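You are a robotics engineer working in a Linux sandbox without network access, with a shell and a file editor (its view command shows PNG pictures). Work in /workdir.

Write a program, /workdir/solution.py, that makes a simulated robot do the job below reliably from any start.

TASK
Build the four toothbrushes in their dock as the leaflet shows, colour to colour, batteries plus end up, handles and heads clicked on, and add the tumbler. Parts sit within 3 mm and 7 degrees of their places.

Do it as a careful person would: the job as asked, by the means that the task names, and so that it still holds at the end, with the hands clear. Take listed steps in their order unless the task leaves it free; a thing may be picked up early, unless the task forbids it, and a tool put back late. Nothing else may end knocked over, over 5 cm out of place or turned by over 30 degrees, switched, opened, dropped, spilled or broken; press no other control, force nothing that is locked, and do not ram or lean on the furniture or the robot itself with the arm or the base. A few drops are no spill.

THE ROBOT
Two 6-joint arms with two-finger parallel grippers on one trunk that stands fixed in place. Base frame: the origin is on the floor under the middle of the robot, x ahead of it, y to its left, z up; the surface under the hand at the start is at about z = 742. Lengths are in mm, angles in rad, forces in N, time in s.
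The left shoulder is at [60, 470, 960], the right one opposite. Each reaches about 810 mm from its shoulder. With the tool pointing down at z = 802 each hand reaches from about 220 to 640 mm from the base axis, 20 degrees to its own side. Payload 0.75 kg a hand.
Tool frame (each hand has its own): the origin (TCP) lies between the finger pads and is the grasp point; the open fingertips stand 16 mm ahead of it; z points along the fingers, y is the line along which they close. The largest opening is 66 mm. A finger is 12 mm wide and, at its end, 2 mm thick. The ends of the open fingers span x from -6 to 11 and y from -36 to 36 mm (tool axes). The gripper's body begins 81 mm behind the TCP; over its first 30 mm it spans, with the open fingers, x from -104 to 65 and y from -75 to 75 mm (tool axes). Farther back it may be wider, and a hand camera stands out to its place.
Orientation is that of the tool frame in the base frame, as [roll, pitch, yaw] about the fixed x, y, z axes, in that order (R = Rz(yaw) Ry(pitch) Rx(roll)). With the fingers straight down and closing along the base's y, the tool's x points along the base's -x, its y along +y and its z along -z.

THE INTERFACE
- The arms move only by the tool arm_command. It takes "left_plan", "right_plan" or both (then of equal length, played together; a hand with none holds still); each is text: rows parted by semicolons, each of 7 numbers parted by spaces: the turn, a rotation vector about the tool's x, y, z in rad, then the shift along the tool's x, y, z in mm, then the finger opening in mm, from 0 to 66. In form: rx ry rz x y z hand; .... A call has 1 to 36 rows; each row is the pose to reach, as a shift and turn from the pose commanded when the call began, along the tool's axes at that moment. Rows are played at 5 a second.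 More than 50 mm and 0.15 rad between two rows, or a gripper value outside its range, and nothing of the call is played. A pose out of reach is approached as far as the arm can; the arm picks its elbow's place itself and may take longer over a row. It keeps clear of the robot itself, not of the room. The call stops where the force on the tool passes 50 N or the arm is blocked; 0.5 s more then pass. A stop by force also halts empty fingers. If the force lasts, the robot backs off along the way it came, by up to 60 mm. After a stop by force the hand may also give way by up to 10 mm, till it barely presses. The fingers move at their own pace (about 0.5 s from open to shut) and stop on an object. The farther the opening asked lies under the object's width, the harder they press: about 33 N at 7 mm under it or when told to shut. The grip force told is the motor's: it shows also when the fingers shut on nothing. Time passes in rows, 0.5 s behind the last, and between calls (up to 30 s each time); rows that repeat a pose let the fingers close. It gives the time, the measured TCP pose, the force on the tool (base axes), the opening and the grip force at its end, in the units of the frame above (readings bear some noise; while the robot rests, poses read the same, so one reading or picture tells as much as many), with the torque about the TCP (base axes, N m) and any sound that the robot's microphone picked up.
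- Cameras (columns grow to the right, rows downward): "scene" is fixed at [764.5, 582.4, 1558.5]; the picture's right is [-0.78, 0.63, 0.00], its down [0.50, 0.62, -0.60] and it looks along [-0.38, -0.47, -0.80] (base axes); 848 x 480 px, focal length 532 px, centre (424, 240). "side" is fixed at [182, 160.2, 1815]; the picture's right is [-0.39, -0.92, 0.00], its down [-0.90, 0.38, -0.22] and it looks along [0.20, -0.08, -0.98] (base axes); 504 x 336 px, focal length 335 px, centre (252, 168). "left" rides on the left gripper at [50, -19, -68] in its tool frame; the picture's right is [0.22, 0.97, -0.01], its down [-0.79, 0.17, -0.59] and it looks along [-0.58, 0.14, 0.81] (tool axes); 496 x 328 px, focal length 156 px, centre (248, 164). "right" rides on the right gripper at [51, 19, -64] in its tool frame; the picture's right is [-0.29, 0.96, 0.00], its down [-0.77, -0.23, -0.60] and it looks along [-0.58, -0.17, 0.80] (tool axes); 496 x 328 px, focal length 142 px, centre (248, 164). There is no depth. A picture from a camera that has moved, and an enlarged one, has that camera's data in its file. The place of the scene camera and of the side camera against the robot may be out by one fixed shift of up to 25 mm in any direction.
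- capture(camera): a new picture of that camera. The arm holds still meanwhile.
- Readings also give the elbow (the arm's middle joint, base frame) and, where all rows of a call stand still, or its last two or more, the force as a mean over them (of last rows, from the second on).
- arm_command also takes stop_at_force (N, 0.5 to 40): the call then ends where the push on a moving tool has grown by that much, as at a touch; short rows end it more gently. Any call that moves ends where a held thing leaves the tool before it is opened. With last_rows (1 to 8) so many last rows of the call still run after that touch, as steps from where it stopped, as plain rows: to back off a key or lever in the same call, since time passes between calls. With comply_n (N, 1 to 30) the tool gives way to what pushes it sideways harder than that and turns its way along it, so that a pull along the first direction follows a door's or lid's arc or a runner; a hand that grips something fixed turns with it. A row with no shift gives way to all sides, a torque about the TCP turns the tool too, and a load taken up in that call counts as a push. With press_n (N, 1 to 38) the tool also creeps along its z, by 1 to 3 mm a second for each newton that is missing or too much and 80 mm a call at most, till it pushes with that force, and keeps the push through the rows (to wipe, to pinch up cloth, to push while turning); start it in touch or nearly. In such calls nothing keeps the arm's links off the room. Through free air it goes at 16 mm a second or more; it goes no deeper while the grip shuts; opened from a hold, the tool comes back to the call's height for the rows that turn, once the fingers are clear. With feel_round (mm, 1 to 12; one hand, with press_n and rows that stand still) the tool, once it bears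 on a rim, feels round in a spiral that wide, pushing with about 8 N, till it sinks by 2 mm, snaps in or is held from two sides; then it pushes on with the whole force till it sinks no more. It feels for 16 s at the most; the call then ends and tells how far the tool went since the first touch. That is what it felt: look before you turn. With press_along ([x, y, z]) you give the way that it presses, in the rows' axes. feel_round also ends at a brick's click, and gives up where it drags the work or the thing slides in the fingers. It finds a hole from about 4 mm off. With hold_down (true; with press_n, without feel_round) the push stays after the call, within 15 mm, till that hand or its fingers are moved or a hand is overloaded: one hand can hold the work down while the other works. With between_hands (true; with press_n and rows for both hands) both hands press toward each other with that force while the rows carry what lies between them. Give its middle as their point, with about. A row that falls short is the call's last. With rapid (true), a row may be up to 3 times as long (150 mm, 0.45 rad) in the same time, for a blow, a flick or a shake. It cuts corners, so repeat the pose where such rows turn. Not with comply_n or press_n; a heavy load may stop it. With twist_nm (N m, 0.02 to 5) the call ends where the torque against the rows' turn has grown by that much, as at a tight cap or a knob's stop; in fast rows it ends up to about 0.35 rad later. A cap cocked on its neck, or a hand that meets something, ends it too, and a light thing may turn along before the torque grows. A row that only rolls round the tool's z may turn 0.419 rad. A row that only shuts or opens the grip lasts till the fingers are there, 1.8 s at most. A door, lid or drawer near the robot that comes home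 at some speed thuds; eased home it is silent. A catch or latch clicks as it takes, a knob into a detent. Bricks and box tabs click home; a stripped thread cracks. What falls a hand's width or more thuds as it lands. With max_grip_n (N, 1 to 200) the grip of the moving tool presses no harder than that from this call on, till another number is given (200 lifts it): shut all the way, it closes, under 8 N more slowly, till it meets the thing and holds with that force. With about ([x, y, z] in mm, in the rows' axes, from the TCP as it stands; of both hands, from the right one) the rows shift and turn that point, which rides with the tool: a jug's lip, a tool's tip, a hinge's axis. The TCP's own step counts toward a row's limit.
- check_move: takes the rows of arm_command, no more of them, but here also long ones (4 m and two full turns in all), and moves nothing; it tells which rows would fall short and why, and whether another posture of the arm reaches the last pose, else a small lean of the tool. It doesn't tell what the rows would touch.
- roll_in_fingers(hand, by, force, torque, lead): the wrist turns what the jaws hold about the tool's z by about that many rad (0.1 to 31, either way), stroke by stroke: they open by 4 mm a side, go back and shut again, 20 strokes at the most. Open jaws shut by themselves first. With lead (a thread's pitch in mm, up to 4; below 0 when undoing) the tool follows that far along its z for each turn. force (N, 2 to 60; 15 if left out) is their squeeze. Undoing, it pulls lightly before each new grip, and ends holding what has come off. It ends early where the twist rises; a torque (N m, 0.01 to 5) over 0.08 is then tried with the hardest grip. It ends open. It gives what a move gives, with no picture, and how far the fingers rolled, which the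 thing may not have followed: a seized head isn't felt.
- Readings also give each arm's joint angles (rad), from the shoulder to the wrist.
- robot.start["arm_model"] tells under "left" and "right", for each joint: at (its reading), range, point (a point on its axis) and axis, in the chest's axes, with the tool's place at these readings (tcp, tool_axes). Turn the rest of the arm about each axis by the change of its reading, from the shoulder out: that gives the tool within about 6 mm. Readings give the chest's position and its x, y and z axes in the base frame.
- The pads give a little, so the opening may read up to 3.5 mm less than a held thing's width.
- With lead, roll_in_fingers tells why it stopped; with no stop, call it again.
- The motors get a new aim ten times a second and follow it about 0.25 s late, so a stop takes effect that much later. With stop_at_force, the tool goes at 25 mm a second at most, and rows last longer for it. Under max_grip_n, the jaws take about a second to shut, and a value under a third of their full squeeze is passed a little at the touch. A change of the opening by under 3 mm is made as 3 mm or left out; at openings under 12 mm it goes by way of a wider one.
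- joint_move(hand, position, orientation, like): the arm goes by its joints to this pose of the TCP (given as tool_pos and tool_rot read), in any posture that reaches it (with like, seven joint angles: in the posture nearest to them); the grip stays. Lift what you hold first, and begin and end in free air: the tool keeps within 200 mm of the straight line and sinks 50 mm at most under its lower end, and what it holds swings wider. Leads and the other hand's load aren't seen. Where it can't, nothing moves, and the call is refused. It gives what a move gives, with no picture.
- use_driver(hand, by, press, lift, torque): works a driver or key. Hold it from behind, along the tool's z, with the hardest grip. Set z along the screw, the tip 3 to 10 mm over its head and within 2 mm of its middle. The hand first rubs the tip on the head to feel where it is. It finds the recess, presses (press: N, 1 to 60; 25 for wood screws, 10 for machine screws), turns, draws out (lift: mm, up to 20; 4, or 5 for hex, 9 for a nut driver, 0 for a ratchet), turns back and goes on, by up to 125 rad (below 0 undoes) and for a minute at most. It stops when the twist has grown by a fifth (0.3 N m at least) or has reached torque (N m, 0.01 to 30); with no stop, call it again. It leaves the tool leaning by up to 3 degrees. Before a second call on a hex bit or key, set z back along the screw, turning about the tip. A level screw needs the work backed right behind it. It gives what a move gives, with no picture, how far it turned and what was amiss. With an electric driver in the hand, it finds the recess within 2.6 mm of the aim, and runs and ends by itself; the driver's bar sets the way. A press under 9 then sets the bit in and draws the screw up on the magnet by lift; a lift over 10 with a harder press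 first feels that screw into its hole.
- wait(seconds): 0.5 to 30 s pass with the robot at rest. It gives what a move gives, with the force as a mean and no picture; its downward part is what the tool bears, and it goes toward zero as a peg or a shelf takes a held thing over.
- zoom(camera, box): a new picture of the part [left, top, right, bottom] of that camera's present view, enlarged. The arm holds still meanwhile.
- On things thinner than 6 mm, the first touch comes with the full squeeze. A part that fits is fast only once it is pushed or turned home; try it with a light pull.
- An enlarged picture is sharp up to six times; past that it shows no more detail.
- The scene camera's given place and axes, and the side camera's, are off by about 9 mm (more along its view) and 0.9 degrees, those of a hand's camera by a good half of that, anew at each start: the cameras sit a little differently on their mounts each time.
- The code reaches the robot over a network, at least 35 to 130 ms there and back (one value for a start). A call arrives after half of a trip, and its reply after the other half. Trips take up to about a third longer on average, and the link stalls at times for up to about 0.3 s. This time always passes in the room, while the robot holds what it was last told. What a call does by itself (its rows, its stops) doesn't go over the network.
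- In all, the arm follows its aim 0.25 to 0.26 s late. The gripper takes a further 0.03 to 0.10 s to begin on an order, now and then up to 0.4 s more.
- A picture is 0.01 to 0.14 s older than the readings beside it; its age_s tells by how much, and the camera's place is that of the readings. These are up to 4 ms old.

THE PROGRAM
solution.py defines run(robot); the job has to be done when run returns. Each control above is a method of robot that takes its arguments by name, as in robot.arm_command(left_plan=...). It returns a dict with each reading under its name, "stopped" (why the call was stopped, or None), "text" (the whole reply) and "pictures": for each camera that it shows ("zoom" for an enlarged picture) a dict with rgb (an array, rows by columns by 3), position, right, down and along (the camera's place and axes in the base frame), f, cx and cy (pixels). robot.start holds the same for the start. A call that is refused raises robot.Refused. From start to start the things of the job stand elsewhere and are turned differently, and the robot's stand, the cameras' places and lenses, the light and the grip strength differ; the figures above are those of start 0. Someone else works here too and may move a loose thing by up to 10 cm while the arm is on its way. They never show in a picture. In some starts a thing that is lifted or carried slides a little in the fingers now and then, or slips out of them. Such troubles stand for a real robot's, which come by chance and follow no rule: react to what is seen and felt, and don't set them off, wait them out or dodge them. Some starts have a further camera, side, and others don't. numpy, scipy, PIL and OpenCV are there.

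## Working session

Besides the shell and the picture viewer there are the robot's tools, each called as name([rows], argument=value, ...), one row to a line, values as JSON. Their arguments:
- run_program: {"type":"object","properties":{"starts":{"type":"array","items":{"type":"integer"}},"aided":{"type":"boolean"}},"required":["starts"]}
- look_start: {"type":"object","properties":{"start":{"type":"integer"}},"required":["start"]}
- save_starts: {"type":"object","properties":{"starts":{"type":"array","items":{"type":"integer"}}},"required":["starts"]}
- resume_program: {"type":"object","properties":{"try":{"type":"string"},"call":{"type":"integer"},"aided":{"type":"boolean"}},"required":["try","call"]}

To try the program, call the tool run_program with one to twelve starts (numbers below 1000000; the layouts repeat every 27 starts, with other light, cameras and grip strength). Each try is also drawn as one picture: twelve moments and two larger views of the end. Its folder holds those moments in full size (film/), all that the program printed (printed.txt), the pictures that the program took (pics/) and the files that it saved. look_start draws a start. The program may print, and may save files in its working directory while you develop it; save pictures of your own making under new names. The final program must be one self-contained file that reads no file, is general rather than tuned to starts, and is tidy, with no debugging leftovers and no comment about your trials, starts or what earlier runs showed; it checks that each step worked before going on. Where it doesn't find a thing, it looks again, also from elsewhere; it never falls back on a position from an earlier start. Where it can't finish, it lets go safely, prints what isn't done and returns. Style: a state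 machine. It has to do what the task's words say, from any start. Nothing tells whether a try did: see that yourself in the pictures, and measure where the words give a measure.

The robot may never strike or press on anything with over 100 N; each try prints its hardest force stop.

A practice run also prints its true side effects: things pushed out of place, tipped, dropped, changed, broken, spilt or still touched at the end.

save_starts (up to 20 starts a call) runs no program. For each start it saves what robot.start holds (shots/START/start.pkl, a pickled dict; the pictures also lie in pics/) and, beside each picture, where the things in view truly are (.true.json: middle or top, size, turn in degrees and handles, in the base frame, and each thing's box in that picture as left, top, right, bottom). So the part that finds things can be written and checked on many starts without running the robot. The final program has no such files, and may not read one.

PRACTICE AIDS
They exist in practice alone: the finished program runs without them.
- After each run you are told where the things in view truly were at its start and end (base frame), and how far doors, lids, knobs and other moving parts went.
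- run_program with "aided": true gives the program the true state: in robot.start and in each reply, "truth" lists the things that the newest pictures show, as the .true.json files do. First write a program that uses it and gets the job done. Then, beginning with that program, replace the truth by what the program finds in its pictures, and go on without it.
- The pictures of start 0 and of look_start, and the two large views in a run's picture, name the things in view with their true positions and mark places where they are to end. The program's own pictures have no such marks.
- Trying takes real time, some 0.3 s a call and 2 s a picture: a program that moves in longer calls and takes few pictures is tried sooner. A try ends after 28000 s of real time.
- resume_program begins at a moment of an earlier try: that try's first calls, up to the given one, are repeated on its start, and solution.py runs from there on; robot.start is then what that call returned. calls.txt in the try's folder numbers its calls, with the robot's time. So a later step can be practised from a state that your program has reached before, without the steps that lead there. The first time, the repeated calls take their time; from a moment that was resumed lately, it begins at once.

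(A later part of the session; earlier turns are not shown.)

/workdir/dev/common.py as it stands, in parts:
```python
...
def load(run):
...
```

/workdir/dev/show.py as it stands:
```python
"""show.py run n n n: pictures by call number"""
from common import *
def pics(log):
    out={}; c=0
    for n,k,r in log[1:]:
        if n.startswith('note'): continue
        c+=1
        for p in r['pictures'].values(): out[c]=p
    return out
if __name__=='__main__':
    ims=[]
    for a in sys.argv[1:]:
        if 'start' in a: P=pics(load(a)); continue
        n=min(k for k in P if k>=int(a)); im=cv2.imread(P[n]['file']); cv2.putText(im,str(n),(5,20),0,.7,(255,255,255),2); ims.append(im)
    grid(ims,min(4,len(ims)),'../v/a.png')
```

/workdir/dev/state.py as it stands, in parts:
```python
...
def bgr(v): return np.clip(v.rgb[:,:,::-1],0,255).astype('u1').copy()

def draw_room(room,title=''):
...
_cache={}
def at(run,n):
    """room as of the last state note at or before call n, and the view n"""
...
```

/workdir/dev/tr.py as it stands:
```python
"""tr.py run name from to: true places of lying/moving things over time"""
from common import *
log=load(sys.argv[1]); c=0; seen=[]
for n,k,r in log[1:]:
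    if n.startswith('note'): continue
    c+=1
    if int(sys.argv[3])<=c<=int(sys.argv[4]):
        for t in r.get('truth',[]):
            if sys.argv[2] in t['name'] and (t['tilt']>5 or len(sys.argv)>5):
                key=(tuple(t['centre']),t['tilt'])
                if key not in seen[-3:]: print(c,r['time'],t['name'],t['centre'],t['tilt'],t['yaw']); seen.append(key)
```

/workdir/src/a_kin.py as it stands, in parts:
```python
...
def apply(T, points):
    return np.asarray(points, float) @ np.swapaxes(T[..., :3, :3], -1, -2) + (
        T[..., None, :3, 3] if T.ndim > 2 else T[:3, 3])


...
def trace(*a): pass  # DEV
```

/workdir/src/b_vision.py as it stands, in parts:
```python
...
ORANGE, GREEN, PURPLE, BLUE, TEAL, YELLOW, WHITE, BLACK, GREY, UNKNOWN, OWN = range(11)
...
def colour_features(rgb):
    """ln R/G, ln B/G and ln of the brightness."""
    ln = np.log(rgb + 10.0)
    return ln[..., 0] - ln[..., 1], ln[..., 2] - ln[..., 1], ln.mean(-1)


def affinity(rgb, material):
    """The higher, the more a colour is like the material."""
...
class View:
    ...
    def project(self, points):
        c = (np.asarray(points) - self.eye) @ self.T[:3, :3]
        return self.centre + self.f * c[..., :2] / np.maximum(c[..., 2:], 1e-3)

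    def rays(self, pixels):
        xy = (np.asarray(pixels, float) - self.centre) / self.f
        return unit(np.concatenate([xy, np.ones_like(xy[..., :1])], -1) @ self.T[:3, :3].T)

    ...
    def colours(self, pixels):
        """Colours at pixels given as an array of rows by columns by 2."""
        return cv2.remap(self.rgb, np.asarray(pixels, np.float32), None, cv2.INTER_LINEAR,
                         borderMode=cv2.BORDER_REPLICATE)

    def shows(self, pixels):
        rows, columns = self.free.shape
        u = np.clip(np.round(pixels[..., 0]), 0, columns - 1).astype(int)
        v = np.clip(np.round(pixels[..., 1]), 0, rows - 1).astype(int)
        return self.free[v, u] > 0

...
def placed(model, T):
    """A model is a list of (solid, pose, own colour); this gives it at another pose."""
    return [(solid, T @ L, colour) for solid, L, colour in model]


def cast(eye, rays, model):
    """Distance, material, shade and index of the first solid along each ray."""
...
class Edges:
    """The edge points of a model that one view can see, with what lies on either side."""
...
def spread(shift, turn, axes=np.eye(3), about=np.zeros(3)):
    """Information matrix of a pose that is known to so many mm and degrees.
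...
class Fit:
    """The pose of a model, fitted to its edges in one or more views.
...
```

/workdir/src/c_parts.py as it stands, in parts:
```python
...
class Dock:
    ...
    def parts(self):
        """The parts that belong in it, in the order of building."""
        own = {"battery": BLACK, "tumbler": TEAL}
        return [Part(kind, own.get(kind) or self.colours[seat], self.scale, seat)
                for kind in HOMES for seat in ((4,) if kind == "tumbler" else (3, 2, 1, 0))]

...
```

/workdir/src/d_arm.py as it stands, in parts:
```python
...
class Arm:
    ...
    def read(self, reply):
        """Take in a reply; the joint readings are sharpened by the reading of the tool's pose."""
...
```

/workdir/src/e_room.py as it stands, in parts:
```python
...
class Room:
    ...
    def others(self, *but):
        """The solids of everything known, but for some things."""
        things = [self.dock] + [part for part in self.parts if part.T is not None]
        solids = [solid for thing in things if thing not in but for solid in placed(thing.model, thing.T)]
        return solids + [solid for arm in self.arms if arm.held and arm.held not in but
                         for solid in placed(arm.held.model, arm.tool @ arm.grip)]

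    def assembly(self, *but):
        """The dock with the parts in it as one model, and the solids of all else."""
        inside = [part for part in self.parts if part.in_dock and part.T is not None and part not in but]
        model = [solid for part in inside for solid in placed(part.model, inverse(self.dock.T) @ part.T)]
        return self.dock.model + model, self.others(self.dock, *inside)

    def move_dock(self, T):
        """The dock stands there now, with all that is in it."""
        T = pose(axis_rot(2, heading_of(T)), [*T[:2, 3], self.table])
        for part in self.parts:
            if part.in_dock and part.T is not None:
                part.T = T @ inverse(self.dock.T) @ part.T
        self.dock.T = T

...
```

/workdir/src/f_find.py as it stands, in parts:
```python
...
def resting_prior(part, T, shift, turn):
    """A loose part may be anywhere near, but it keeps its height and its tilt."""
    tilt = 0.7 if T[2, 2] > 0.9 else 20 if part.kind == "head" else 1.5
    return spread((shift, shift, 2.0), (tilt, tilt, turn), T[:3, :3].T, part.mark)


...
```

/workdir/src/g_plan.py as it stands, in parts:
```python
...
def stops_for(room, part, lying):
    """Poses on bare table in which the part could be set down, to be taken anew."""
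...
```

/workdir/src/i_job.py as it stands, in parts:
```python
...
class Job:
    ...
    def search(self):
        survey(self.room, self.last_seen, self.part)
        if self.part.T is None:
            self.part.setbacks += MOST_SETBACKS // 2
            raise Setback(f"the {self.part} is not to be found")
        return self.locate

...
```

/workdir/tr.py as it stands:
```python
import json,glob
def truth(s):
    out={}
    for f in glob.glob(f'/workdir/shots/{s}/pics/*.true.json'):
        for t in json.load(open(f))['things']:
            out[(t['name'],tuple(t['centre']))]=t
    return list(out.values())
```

```bash
cd /workdir/runs; awk -F'[][]' '$2>=284 && $2<=358' 015_start13/trace.txt | cut -c1-130 | grep -v "0.0), ('battery', 0.0), ('battery', 0.0)" | head -20;  awk -F'[][]' '$2>=443 && $2<=690' 015_start13/trace.txt | cut -c1-130 | grep -v "scan"| grep -v "close battery 0.[0-5]" | head -50
```

```text
[284]   close battery 0.97 74 0.97 [ 0.16 -0.71  1.24] 80.34
[284]   offset battery [  0.73   0.07   1.24   0.41   0.54 162.74] False [  1.    0.9   0.6   0.  250. ]
[284] STATE choose battery
[284] STATE search battery
[288] scan 7 [ 409. -261.  757.] [('battery', 0.05), ('battery', 0.0), ('battery', 0.0)]
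[288] scan 7 [ 465. -177.  757.] [('battery', 0.0), ('battery', 0.0), ('battery', 0.08)]
[289] scan 7 [606. -22. 757.] [('battery', 0.05), ('battery', 0.39), ('battery', 0.19)]
[289] scan 7 [ 464. -177.  757.] [('battery', 0.0), ('battery', 0.17), ('battery', 0.12)]
[289] scan 7 [ 576. -183.  757.] [('battery', 0.0), ('battery', 0.32), ('battery', 0.16)]
[290] scan 7 [607. -21. 757.] [('battery', 0.0), ('battery', 0.4), ('battery', 0.2)]
[294] scan 7 [456. 158. 757.] [('battery', 0.0), ('battery', 0.0), ('battery', 0.36)]
[298] scan 7 [478. -87. 757.] [('battery', 0.0), ('battery', 0.83), ('battery', 0.53)]
[299]   close battery 0.54 26 0.54 [5.84 1.64 0.71] 6.05
[300]   close battery 0.32 35 0.32 [ 0.28 -1.13 -0.03] -168.05
[301] scan 7 [ 581. -233.  757.] [('battery', 0.0), ('battery', 0.83), ('battery', 0.29)]
[302]   close battery 0.43 23 0.40 [0.14 0.17 0.05] 121.31
[302] scan 7 [ 586. -242.  757.] [('battery', 0.0), ('battery', 0.83), ('battery', 0.27)]
[303]   close battery 0.46 25 0.43 [-0.36  1.28 -0.09] 118.32
[303] scan 7 [ 593. -257.  757.] [('battery', 0.0), ('battery', 0.78), ('battery', 0.29)]
[304]   close battery 0.57 30 0.57 [-1.11  3.83 -0.22] -60.68
[443]   close battery 0.96 71 0.51 [-0.31 -0.29  1.06] -88.66
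[443]   offset battery [ 0.25 -0.35  1.06  0.25  0.01 -5.38] False [-0.3 -2.2  0.6  0.  10. ]
[443] STATE choose battery
[443] STATE search battery
[472]   hidden battery [1 1 0 0]
[473]   hidden battery [1 1 0 0]
[481]   hidden battery [0 0 0 0]
[482]   hidden battery [0 0 0 0]
[483]   hidden battery [0 0 0 1]
[489]   close battery 0.69 27 0.69 [-0.17  0.77  0.07] 11.98
[490]   hidden battery [1 1 0 0]
[490] STATE locate battery
[497]   close battery 0.62 24 0.00 [-2.45  0.43 -0.13] 8.62
[497] SETBACK the battery is not seen where it was
[497] STATE recover battery
[497] STATE choose battery
[497] STATE search battery
[519]   hidden battery [0 0 0 0]
[520]   hidden battery [0 0 0 0]
[522]   hidden battery [1 1 0 0]
[542]   hidden battery [1 0 0 0]
[548]   close battery 0.62 53 0.62 [ 6.88  1.88 -0.15] -140.19
[582]   hidden battery [1 0 0 0]
[614]   close battery 0.62 34 0.62 [ 0.38  0.27 -0.06] 116.85
[621]   hidden battery [1 1 0 0]
[624]   hidden battery [1 1 0 0]
[625]   hidden battery [1 1 0 0]
[650]   close battery 0.67 31 0.67 [ 0.64  1.94 -0.02] -66.54
[650] STATE locate battery
[652]   close battery 0.63 34 0.63 [ 2.44 -2.52 -0.24] -66.20
[654]   close battery 0.77 34 0.77 [ 3.93 -3.63 -0.15] -65.11
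[655]   close green handle 0.97 145 0.97 [ 0.34  0.45 -0.86] -63.69
[656] STATE take battery
[656] SETBACK no hand can bring the battery to its place
[656] STATE recover battery
[656] STATE choose battery
[656] STATE locate battery
[662] SETBACK the battery is not seen where it was
[662] STATE recover battery
[662] STATE choose battery
[662] STATE search battery
[669]   close battery 0.63 42 0.63 [-0.02  0.64  0.16] 5.93
[670] STATE locate battery
[673]   close battery 0.71 22 0.71 [2.83 5.73 0.34] 4.29
[678] STATE take battery
[678] SETBACK no hand can bring the battery to its place
[678] STATE recover battery
[678] STATE choose battery
[678] STATE locate battery
[682]   hidden battery [1 1 1 1]
```

```bash
cd /workdir/dev && cat > tx.py <<'E'
"""tx.py run from to: calls with gap/force"""
from common import *
log=load(sys.argv[1]); c=0
for n,k,r in log[1:]:
    if n.startswith('note'): continue
    c+=1
    if int(sys.argv[2])<=c<=int(sys.argv[3]):
        s='left' if 'left' in str(k)[:30] else 'right'
        print(c,n,r.get('time'),s,'rows',str(k).count(';')+1,r.get(s+'_tool_pos'),'gap',r.get(s+'_finger_gap'),'grip',r.get(s+'_grasp_force'),'F',r.get(s+'_ft_force'),r.get('stopped'),re.findall('heard.*',r['text']))
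E
sed -i '1a import re' tx.py; python tx.py 015_start13 366 369;  python tx.py 015_start13 387 390; python tx.py 015_start29 408 411; python tr.py 015_start29 battery 290 700 | head; cd ../runs; grep -n "STATE\|SETBACK" 015_start13/trace.txt | sed -n 1,6p; grep "battery" 015_start13/trace.txt | awk -F'[][]' '$2<284' | grep "close\|hidden" | cut -c1-100 | head -30
```

```text
366 arm_command 469.4 left rows 9 [380.5, 425.6, 792.8] gap 27.0 grip 0.0 F [1.4, 0.3, 3.0] None []
367 arm_command 470.6 left rows 2 [381.3, 425.3, 792.6] gap 13.1 grip 24.0 F [2.7, -1.0, 4.3] None []
368 arm_command 472.5 left rows 9 [382.4, 424.1, 838.6] gap 0.0 grip 18.8 F [1.7, -0.9, 0.6] stopped in row 5 (left hand): the held thing left the tool; the commanded pose is now the measured one []
369 joint_move 473.3 left rows 1 [382.3, 423.9, 838.5] gap 0.0 grip 18.6 F [-1.2, 0.3, -1.1] None []
387 arm_command 501.5 left rows 2 [335.5, 429.5, 753.2] gap 22.8 grip 0.1 F [-9.8, 2.2, 11.1] None []
388 arm_command 502.7 left rows 2 [336.1, 430.2, 753.4] gap 13.1 grip 24.0 F [-6.8, 2.5, 9.6] None []
389 arm_command 504.7 left rows 9 [336.7, 427.8, 804.9] gap 0.0 grip 19.1 F [-1.6, 0.6, -0.3] stopped in row 5 (left hand): the held thing left the tool; the commanded pose is now the measured one []
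390 joint_move 505.5 left rows 1 [336.5, 427.3, 804.9] gap 0.0 grip 18.9 F [-2.0, -0.1, -1.7] None []
408 arm_command 534.2 left rows 2 [404.8, 49.4, 753.0] gap 22.1 grip 1.2 F [-4.7, 3.9, 13.8] None []
409 arm_command 535.4 left rows 2 [407.6, 52.7, 753.0] gap 11.8 grip 32.3 F [-3.5, 5.5, 13.0] None []
410 arm_command 537.6 left rows 9 [407.7, 51.9, 806.0] gap 0.0 grip 26.0 F [2.8, -3.5, -0.4] stopped in row 6 (left hand): the held thing left the tool; the commanded pose is now the measured one []
411 joint_move 538.4 left rows 1 [407.8, 51.8, 806.0] gap 0.0 grip 25.7 F [-2.2, 2.7, 0.1] None []
290 377.4 battery [362.0, 114.0, 812.0] 45 64.0
290 377.4 blue battery barrel [358.0, 115.0, 775.0] 13 71.0
291 378.6 battery [362.0, 114.0, 811.0] 48 64.0
291 378.6 blue battery barrel [358.0, 116.0, 775.0] 14 70.0
292 380.4 battery [363.0, 114.0, 812.0] 49 64.0
292 380.4 blue battery barrel [358.0, 116.0, 776.0] 12 70.0
293 381.6 battery [416.0, 36.0, 745.0] 90 -125.0
294 384.0 battery [420.0, 43.0, 745.0] 90 -125.0
409 535.4 battery [426.0, 46.0, 746.0] 89 -123.0
410 537.6 battery [410.0, 48.0, 745.0] 90 -125.0
1:[0] STATE find_dock None
2:[0] STATE calibrate None
3:[43] STATE look_around None
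78:[140] STATE choose None
79:[140] STATE locate blue barrel
81:[143] STATE take blue barrel
[56]   close battery 0.82 106 0.82 [-0.34 -0.08 -0.23] 15.18
[57]   close battery 0.89 119 0.89 [-0.29  0.08  0.29] -0.76
[68]   close battery 0.98 122 0.98 [-0.24  0.03  0.17] 13.31
[73]   close battery 0.98 129 0.98 [ 0.13  0.03 -0.02] -9.13
[169]   close battery 0.67 77 0.00 [-0.45 -0.3   0.05] -2.33
[229]   close battery 0.99 144 0.99 [-1.13 -0.4   0.35] -12.39
[255]   close battery 0.99 142 0.99 [-1.19 -1.15 -0.76] 15.00
[259]   close battery 0.98 137 0.98 [0.81 0.45 0.73] 9.61
[281]   close battery 0.93 56 0.93 [0.45 0.05 2.69] 81.92
```

```bash
cd /workdir/runs; grep -B22 -A5 "something is in" 015_start29/trace.txt | cut -c1-140 | tail -24; cd ../dev; cat > an52.py <<'E'
from state import *
import sys,re
n=int(re.search(r'\[(\d+)\] SETBACK something',open('/workdir/runs/015_start29/trace.txt').read())[1]); print(n)
room,_=at('015_start29',n+1)
im=draw_room(room,'29'); h=room.part
for T in stops_for(room,h,False):
    p=T[:3,3]; cv2.circle(im,(int((684-p[1])*3/8),int((804-p[0])*3/8)),4,(0,0,0),1)
f=sorted(__import__('glob').glob('/workdir/runs/015_start29/film/*'))[-1]
sc=cv2.imread(f); im=cv2.resize(im,(848,int(im.shape[0]*848/im.shape[1])))
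room,v=at('015_start10',749); b=cv2.resize(bgr(v),None,fx=1.2,fy=1.2)
L=np.vstack([im,cv2.resize(sc,(848,480))]); R=np.zeros((L.shape[0],b.shape[1],3),'u1'); R[:b.shape[0]]=b
room,v=at('015_start13',169); b=cv2.resize(bgr(v),None,fx=1.2,fy=1.2); R[-b.shape[0]:,:b.shape[1]]=b[:,:R.shape[1]]
cv2.imwrite('/workdir/v/a.png',np.hstack([L,R]))
E
python an52.py
```

```text
[690]   push 12.00 [0.55 0.51 1.01] [ 2.  -1.2 11.2] 1
[693] STATE verify green head
[696]   see dock 0.85 463 [-0.73 -0.11  1.11 -0.04  0.08 -0.  ]
[697]   close green head 0.98 173 0.98 [ 0.01 -0.56 -0.66] -171.84
[697]   offset green head [ 0.09  0.55 -0.66 -0.51  0.59 -1.73] True [ 0.3 -1.8 -0.   0.  -1. ]
[697] STATE choose green head
[697] STATE locate orange head
[700]   close orange head 0.96 192 0.96 [ 1.    1.07 -0.52] -92.49
[701] STATE take orange head
[701] plan orange head end up side 0 grip (0, 48) lateral 0.01 cost 7.85 1.47 direct 15.28
[705]   close orange head 1.00 113 1.00 [-2.72 -2.2  -0.83] -91.44
[707]   settle 0 [ 0.41 -0.19  0.64]
[708]   shut 11.50 13.71
[710]   inhand 0.86 105 0.86 [-2.73 -0.09  1.11 -2.59  0.19  0.06] gap 11.50
[710] STATE stop_over orange head
[710]   carry 1.18
[714]   inhand 0.07 8 1.00 [-23.72   1.93   5.77   1.56  23.61   0.4 ] gap 11.50
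[716]   lower 2.50 12.60 [-5.1  5.6 31.3]
[716] SETBACK something is in the way of the orange head
[716] STATE recover orange head
[717] STATE set_aside orange head
[717] SETBACK there is no room to set the orange head down
[717] STATE recover orange head
[717] STATE set_aside orange head
716
```

View /workdir/v/a.png

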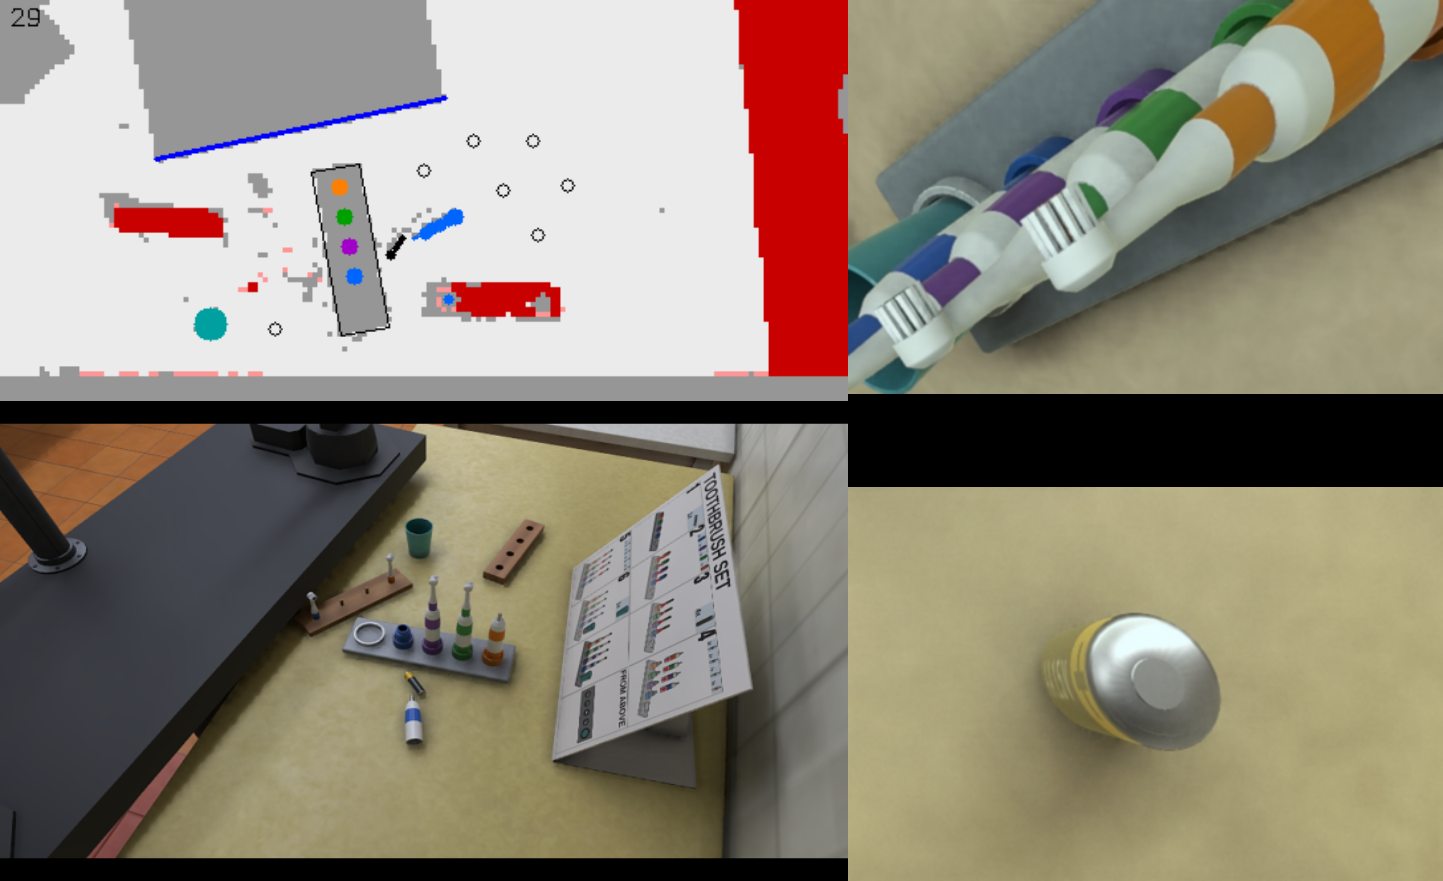

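```bash
cd /workdir/dev; python tx.py 015_start29 706 713; python show.py 015_start29 700 705 710 714; python tr.py 015_start29 "orange brush" 700 714 all
```

```text
706 arm_command 1006.9 left rows 4 [305.5, -193.3, 838.4] gap 26.2 grip 0.1 F [-5.1, 11.9, 2.3] None []
707 arm_command 1008.9 left rows 7 [303.5, -192.7, 807.3] gap 26.2 grip 0.1 F [2.5, -2.3, 2.8] None []
708 arm_command 1010.1 left rows 2 [303.2, -192.6, 806.4] gap 11.5 grip 32.8 F [-4.6, 8.8, 4.8] None []
709 arm_command 1012.1 left rows 7 [304.4, -192.2, 844.2] gap 11.5 grip 32.9 F [1.7, -1.1, -6.6] None []
710 zoom None left rows 1 None gap None grip None F None None []
711 joint_move 1013.1 left rows 1 [304.4, -192.2, 844.2] gap 11.5 grip 32.6 F [0.5, -1.9, -7.0] None []
712 arm_command 1019.3 left rows 28 [273.8, 256.5, 844.2] gap 11.5 grip 32.8 F [-5.0, 2.5, 2.1] None []
713 arm_command 1020.9 left rows 5 [273.2, 254.0, 825.6] gap 11.5 grip 33.2 F [-4.3, 2.8, 2.5] None []Traceback (most recent call last):
  File "/workdir/dev/tr.py", line 11, in <module>
    if key not in seen[-3:]: print(c,r['time'],t['name'],t['centre'],t['tilt'],t['yaw']); seen.append(key)
                                     ~^^^^^^^^
KeyError: 'time'
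```

View /workdir/v/a.png

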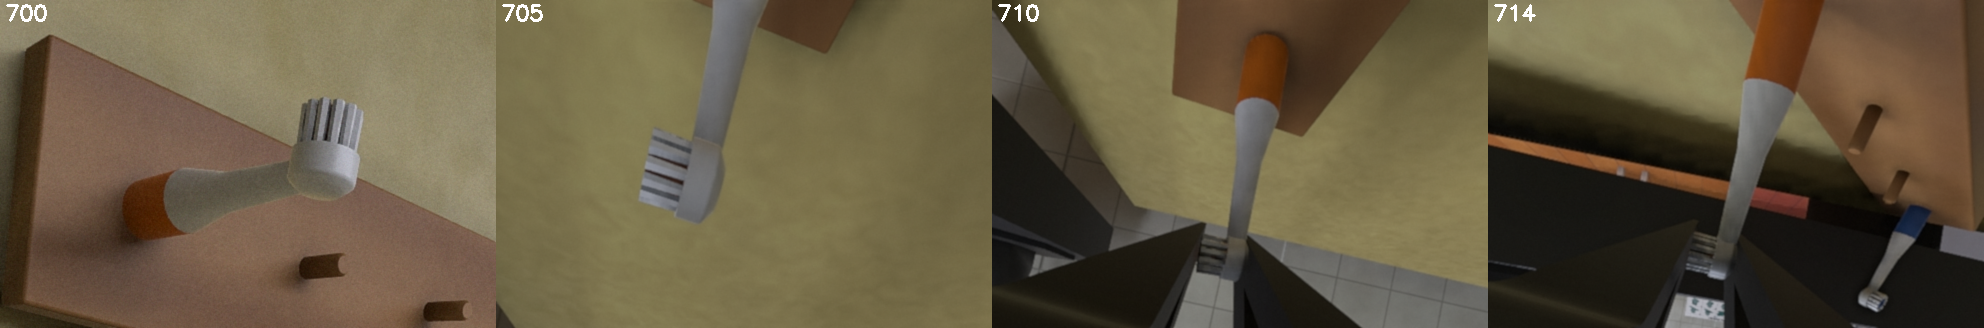

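```bash
cd /workdir/dev; cat > an53.py <<'E'
from state import *
import glob,sys
def sample(view,model,T,others,mat,shade=None):
    e=Edges(view,model,T,others); o=view.project(apply(T,e.points))
    px=np.stack(np.meshgrid(*np.linspace(o.min(0),o.max(0),90).T),-1).reshape(-1,2); px=px[view.shows(px)]
    _,m,s,i=cast(view.eye,view.rays(px),placed(model,T)+others); k=(m==mat)&(i<len(model))&((s>=0) if shade is None else s==shade)
    return view.colours(px[k][None])[0] if k.sum()>3 else np.zeros((0,3))
for d in sorted(glob.glob('/workdir/runs/01[45]*')):
    run=d.split('/')[-1]; log=load(run); out={}
    pr=[k for n,k,_ in log if n=='note:probe']
    for k in pr:
        if k['side']!=1: continue
        if k['fn']=='see_dock' and len(out.get('ring',[]))<4:
            room,v=at(run,k['n']+1); m,o=room.assembly(); f=Fit([v],m,room.dock.T,spread((6,6,1.5),(.3,.3,3)),o,15); room.move_dock(f.T)
            out.setdefault('ring',[]).append(sample(v,room.dock.model,f.T,room.others(room.dock),WHITE,1)); out.setdefault('plate',[]).append(sample(v,room.dock.model,f.T,room.others(room.dock),GREY))
        if k['fn']=='look_closely':
            room,v=at(run,k['n']+1); p=room.parts[k['a'][0][1]]
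            if p.kind=='head' and p.colour==0:
                T=k['a'][1]; f=Fit([v],p.model,T,resting_prior(p,T,6,20),room.others(p),12)
                if f.share>.85:
                    out.setdefault('or',[]).append(sample(v,p.model,f.T,room.others(p),0)); out.setdefault('wh',[]).append(sample(v,p.model,f.T,room.others(p),WHITE))
    F=lambda x:np.median(np.array(colour_features(np.vstack(x)))[:2],1)
    print(run,v.balance.round(2),*[(k,F(out[k]).round(2).tolist()) for k in ('ring','plate','wh') if k in out],[round(float(np.median(affinity(x,0))),2) for x in out.get('or',[]) if len(x)][:6])
    state._cache.clear() if False else None
E
time python an53.py
```

```text
Traceback (most recent call last):
  File "/workdir/dev/an53.py", line 23, in <module>
    print(run,v.balance.round(2),*[(k,F(out[k]).round(2).tolist()) for k in ('ring','plate','wh') if k in out],[round(float(np.median(affinity(x,0))),2) for x in out.get('or',[]) if len(x)][:6])
              ^^^^^^^^^
AttributeError: 'View' object has no attribute 'balance'

real	0m1.812s
user	0m1.941s
sys	0m0.049s
```

```bash
cd /workdir/dev; sed -i 's/v.balance.round/room.arms[1].balance.round/' an53.py; time python an53.py
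```

```text
014_start0 [0.95 1.   1.05] ('ring', [-0.03, -0.04]) ('plate', [-0.05000000074505806, -0.019999999552965164]) ('wh', [0.009999999776482582, -0.10000000149011612]) [0.99, 1.09, 0.97, 1.03, 1.04, 0.84]
014_start1 [0.94 1.   0.98] ('ring', [-0.07000000029802322, -0.05000000074505806]) ('plate', [-0.09000000357627869, -0.009999999776482582]) ('wh', [-0.019999999552965164, -0.1599999964237213]) [1.09, 1.03, 1.04, 0.93, 0.8]
014_start2 [1.01 1.   1.06] ('wh', [0.019999999552965164, -0.09000000357627869]) [0.84, 0.82, 0.91, 0.84, 0.8, 0.83]
014_start3 [0.93 1.   1.06] ('ring', [-0.03, 0.03]) ('plate', [-0.03999999910593033, 0.05000000074505806]) ('wh', [0.0, 0.009999999776482582]) [0.83, 0.69, 0.76, 0.03]
014_start4 [0.93 1.   1.16] ('ring', [0.02, 0.13]) ('plate', [0.009999999776482582, 0.15000000596046448]) ('wh', [0.05999999865889549, 0.05999999865889549]) [0.96, 0.97, 0.97, 0.97, 0.9, 0.68]
014_start5 [0.97 1.   1.03] ('ring', [-0.05, 0.02]) ('plate', [-0.07000000029802322, 0.05999999865889549]) ('wh', [-0.019999999552965164, -0.029999999329447746]) [0.93, 0.91, 0.77, 0.81, 0.51, 0.79]
014_start6 [0.99 1.   1.02] ('ring', [0.03, 0.01]) ('plate', [0.019999999552965164, 0.019999999552965164]) ('wh', [0.05999999865889549, -0.019999999552965164]) [0.93, 0.98, 0.8, 0.8]
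014_start7 [0.96 1.   0.99] ('ring', [-0.019999999552965164, -0.09000000357627869]) ('plate', [-0.03999999910593033, -0.05999999865889549]) ('wh', [-0.0, -0.11999999731779099]) [0.96, 0.92, 0.63, 0.95, 0.86, 0.81]
015_start10 [1.01 1.   1.05] ('ring', [nan, nan]) ('plate', [-0.03999999910593033, 0.05000000074505806]) ('wh', [0.0, -0.05000000074505806]) [0.77, 0.84, 0.78, 0.82, 0.77, 0.65]
015_start11 [0.99 1.   1.08] ('ring', [0.019999999552965164, 0.03999999910593033]) ('plate', [0.009999999776482582, 0.05000000074505806]) ('wh', [0.05999999865889549, -0.019999999552965164]) [0.88, 0.75, 0.84, 0.75, 0.68, 0.75]
015_start12 [0.95 1.   1.11] ('ring', [0.05, 0.04]) ('plate', [0.03999999910593033, 0.05999999865889549]) ('wh', [0.10999999940395355, -0.07999999821186066]) [0.99, 1.03, 1.01, 0.79]
015_start13 [0.96 1.   1.04] ('ring', [0.03, -0.06]) ('plate', [0.009999999776482582, -0.009999999776482582]) ('wh', [0.09000000357627869, -0.1599999964237213]) [0.94, 1.05, 1.04, 0.95, 0.82]
015_start29 [1.01 1.   1.07] ('wh', [0.05999999865889549, -0.07000000029802322]) [0.92, 1.02]
015_start30 [0.96 1.   1.09] ('ring', [nan, nan]) ('plate', [0.019999999552965164, 0.10000000149011612]) ('wh', [0.07999999821186066, -0.019999999552965164]) [0.96, 0.88, 0.94, 0.81, 0.83]
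015_start8 [0.96 1.   1.04] ('ring', [-0.02, 0.02]) ('plate', [-0.10000000149011612, 0.009999999776482582]) ('wh', [-0.07999999821186066, -0.07000000029802322]) [0.74, 0.8, 0.79, 0.83, 0.69]
015_start9 [0.96 1.   1.05] ('ring', [0.01, 0.02]) ('plate', [-0.009999999776482582, 0.05000000074505806]) ('wh', [0.03999999910593033, -0.009999999776482582]) [1.04, 0.94, 0.96, 0.98, 0.76]
numpy/_core/fromnumeric.py:3860: RuntimeWarning: Mean of empty slice.
  return _methods._mean(a, axis=axis, dtype=dtype,
numpy/_core/_methods.py:136: RuntimeWarning: invalid value encountered in divide
  ret = um.true_divide(

real	0m21.944s
user	0m21.597s
sys	0m0.600s
```

```bash
cd /workdir/dev; cat > an54.py <<'E'
import glob,re,sys,collections,numpy as np
V=collections.defaultdict(list); C=collections.defaultdict(list)
for d in glob.glob('/workdir/runs/%s*'%sys.argv[1]):
    st=None
    for l in open(d+'/trace.txt'):
        w=l.split()
        if len(w)<2: continue
        if w[1]=='STATE': st=w[2]
        if w[1]=='close':
            m=re.search(r'(\w+) (\d\.\d\d) (\d+) (\d\.\d\d)',l)
            if st=='verify': V[m[1]].append((float(m[2]),int(m[3])))
            if st in('look_around','search') and float(m[4])>.62: C[m[1]].append((int(m[3]),float(m[4])))
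for k in V: print('verify',k,len(V[k]),sorted(V[k])[:9])
for k in C: print('found',k,len(C[k]),sorted(C[k])[:9],sorted(x[1] for x in C[k])[:8])
E
python an54.py '01[45]'; python summ.py 015 head | cut -c1-260 | grep -c .; python summ.py 015 | grep '|.*|' | cut -c1-300
```

```text
verify barrel 64 [(0.9, 93), (0.91, 91), (0.91, 91), (0.91, 95), (0.91, 95), (0.92, 92), (0.92, 92), (0.92, 93), (0.92, 94)]
verify battery 66 [(0.03, 2), (0.11, 6), (0.27, 15), (0.86, 49), (0.87, 80), (0.88, 80), (0.89, 70), (0.89, 79), (0.9, 75)]
verify handle 63 [(0.87, 133), (0.88, 156), (0.89, 147), (0.9, 154), (0.9, 159), (0.9, 160), (0.91, 155), (0.91, 155), (0.92, 135)]
verify head 125 [(0.23, 31), (0.26, 49), (0.31, 43), (0.88, 175), (0.9, 122), (0.9, 138), (0.92, 127), (0.92, 128), (0.92, 157)]
verify tumbler 30 [(0.85, 103), (0.86, 95), (0.88, 90), (0.89, 108), (0.92, 102), (0.92, 111), (0.93, 111), (0.94, 110), (0.94, 111)]
found battery 73 [(27, 0.69), (31, 0.67), (42, 0.63), (68, 0.99), (78, 0.63), (79, 0.95), (79, 1.0), (81, 0.82), (81, 0.96)] [0.63, 0.63, 0.67, 0.69, 0.82, 0.82, 0.84, 0.84]
found barrel 68 [(75, 0.81), (75, 0.95), (91, 0.99), (96, 0.96), (102, 0.8), (103, 0.91), (104, 0.8), (106, 0.95), (107, 0.91)] [0.73, 0.78, 0.8, 0.8, 0.8, 0.81, 0.83, 0.83]
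found head 66 [(81, 0.85), (101, 0.83), (111, 0.87), (116, 0.88), (125, 0.93), (128, 0.97), (128, 0.97), (134, 0.86), (135, 0.87)] [0.72, 0.82, 0.83, 0.83, 0.83, 0.83, 0.85, 0.85]
found handle 66 [(107, 0.96), (115, 0.89), (133, 0.94), (143, 0.91), (147, 0.95), (147, 0.96), (148, 0.93), (148, 0.95), (149, 0.89)] [0.87, 0.87, 0.88, 0.89, 0.89, 0.89, 0.91, 0.91]
found tumbler 16 [(60, 0.91), (119, 0.83), (124, 0.91), (126, 0.89), (126, 0.89), (128, 0.92), (128, 0.96), (129, 0.91), (131, 0.94)] [0.83, 0.89, 0.89, 0.91, 0.91, 0.91, 0.92, 0.93]
37
 [461] green handle R (0,60) | s0(0.3 0.3) e(1.6 1.8 0.3 F7) | s2(0.8 -0.4) e(0.2 1.0 -5.7 F2) d(-0.2 0.1 1.4 F-4) p20(-0.9 -0.5 0.1 F13 c1) o(0.3 -0.1 -0.2)
 [209] purple barrel R (0,24) | s3(0.7 -0.3) e(1.1 1.5 -2.8 F5) p8(1.4 2.0 16.0 F16 c0) | s0(0.2 0.2) e(0.1 0.4 -4.6 F3) d(-0.4 0.4 -0.1 F5) o(-0.1 -0.2 -0.4)
 [535] orange handle R (0,60) | s0(-0.3 0.4) e(1.1 1.9 0.6 F10) | s1(0.7 -0.5) e(-0.4 -0.8 -5.8 F3) d(-0.3 -0.3 2.0 F4) p24(0.5 0.6 0.6 F28 c1) o(-0.9 -0.6 1.9)
 [377] blue handle R (0,76) | s0(-0.5 0.1) e(1.2 0.3 -0.1 F9) | s2(0.5 0.3) e(-0.2 -0.8 -5.7 F2) d(0.4 -0.2 1.3 F5) p20(0.8 -0.2 -0.4 F24 c1) o(-0.5 0.7 0.1)
 [453] green handle L (0,60) | s0(-0.1 -0.6) e(1.1 -1.5 0.7 F10) | s0(-0.2 0.4) e(-0.2 0.8 -5.4 F2) d(-0.9 1.1 1.1 F7) p12(-0.6 0.9 -0.3 F17 c1) o(-0.1 -0.3 0.4)
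```

```bash
cd /workdir/runs; awk -F'[][]' '$2>=443 && $2<=690' 015_start13/trace.txt | grep scan | python -c "
import sys,re
L=list(sys.stdin); print(len(L))
for l in L:
    x,y=[float(v) for v in re.findall(r'-?\d+\.',l)[:2]]
    if y>300: print(l[:120].strip())
print(sorted({(int(float(re.findall(r'-?\d+\.',l)[0])//50*50),int(float(re.findall(r'-?\d+\.',l)[1])//50*50)) for l in L}))
"; grep cpu 015*/trace.txt; cd ../dev; python show.py 015_start13 447 472 489 520 548 614 650 669
```

```text
98
[465] scan 7 [256. 305. 757.] [('battery', 0.0), ('battery', 0.04), ('battery', 0.13)]
[471] scan 7 [362. 432. 757.] [('battery', 0.16), ('battery', 0.73), ('battery', 0.59)]
[480] scan 7 [528. 438. 757.] [('battery', 0.23), ('battery', 0.39), ('battery', 0.35)]
[480] scan 7 [500. 378. 757.] [('battery', 0.46), ('battery', 0.49), ('battery', 0.49)]
[483] scan 7 [505. 390. 757.] [('battery', 0.0), ('battery', 0.0), ('battery', 0.0)]
[619] scan 7 [371. 438. 757.] [('battery', 0.0), ('battery', 0.6), ('battery', 0.52)]
[621] scan 7 [365. 427. 757.] [('battery', 0.25), ('battery', 0.57), ('battery', 0.46)]
[623] scan 7 [369. 438. 757.] [('battery', 0.0), ('battery', 0.49), ('battery', 0.52)]
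[(150, -200), (150, 50), (200, 100), (200, 150), (250, -350), (250, -300), (250, -100), (250, 150), (250, 200), (250, 300), (300, -400), (300, -350), (300, -200), (350, 400), (400, -350), (400, -250), (400, -100), (400, 100), (400, 150), (400, 200), (450, -200), (450, -150), (450, -100), (450, -50), (450, 50), (450, 100), (450, 150), (450, 200), (500, -450), (500, -100), (500, 350), (500, 400), (550, -450), (550, -300), (550, -250), (550, -200), (600, -350), (600, -300), (600, -100), (600, -50), (600, 0), (650, -350), (650, -100), (650, -50), (750, 0)]
015_start10/trace.txt:[1296] cpu 86.81
015_start11/trace.txt:[746] cpu 46.53
015_start12/trace.txt:[808] cpu 55.87
015_start13/trace.txt:[1011] cpu 161.97
015_start29/trace.txt:[722] cpu 100.57
015_start30/trace.txt:[808] cpu 85.18
015_start8/trace.txt:[678] cpu 41.45
015_start9/trace.txt:[723] cpu 41.10
```

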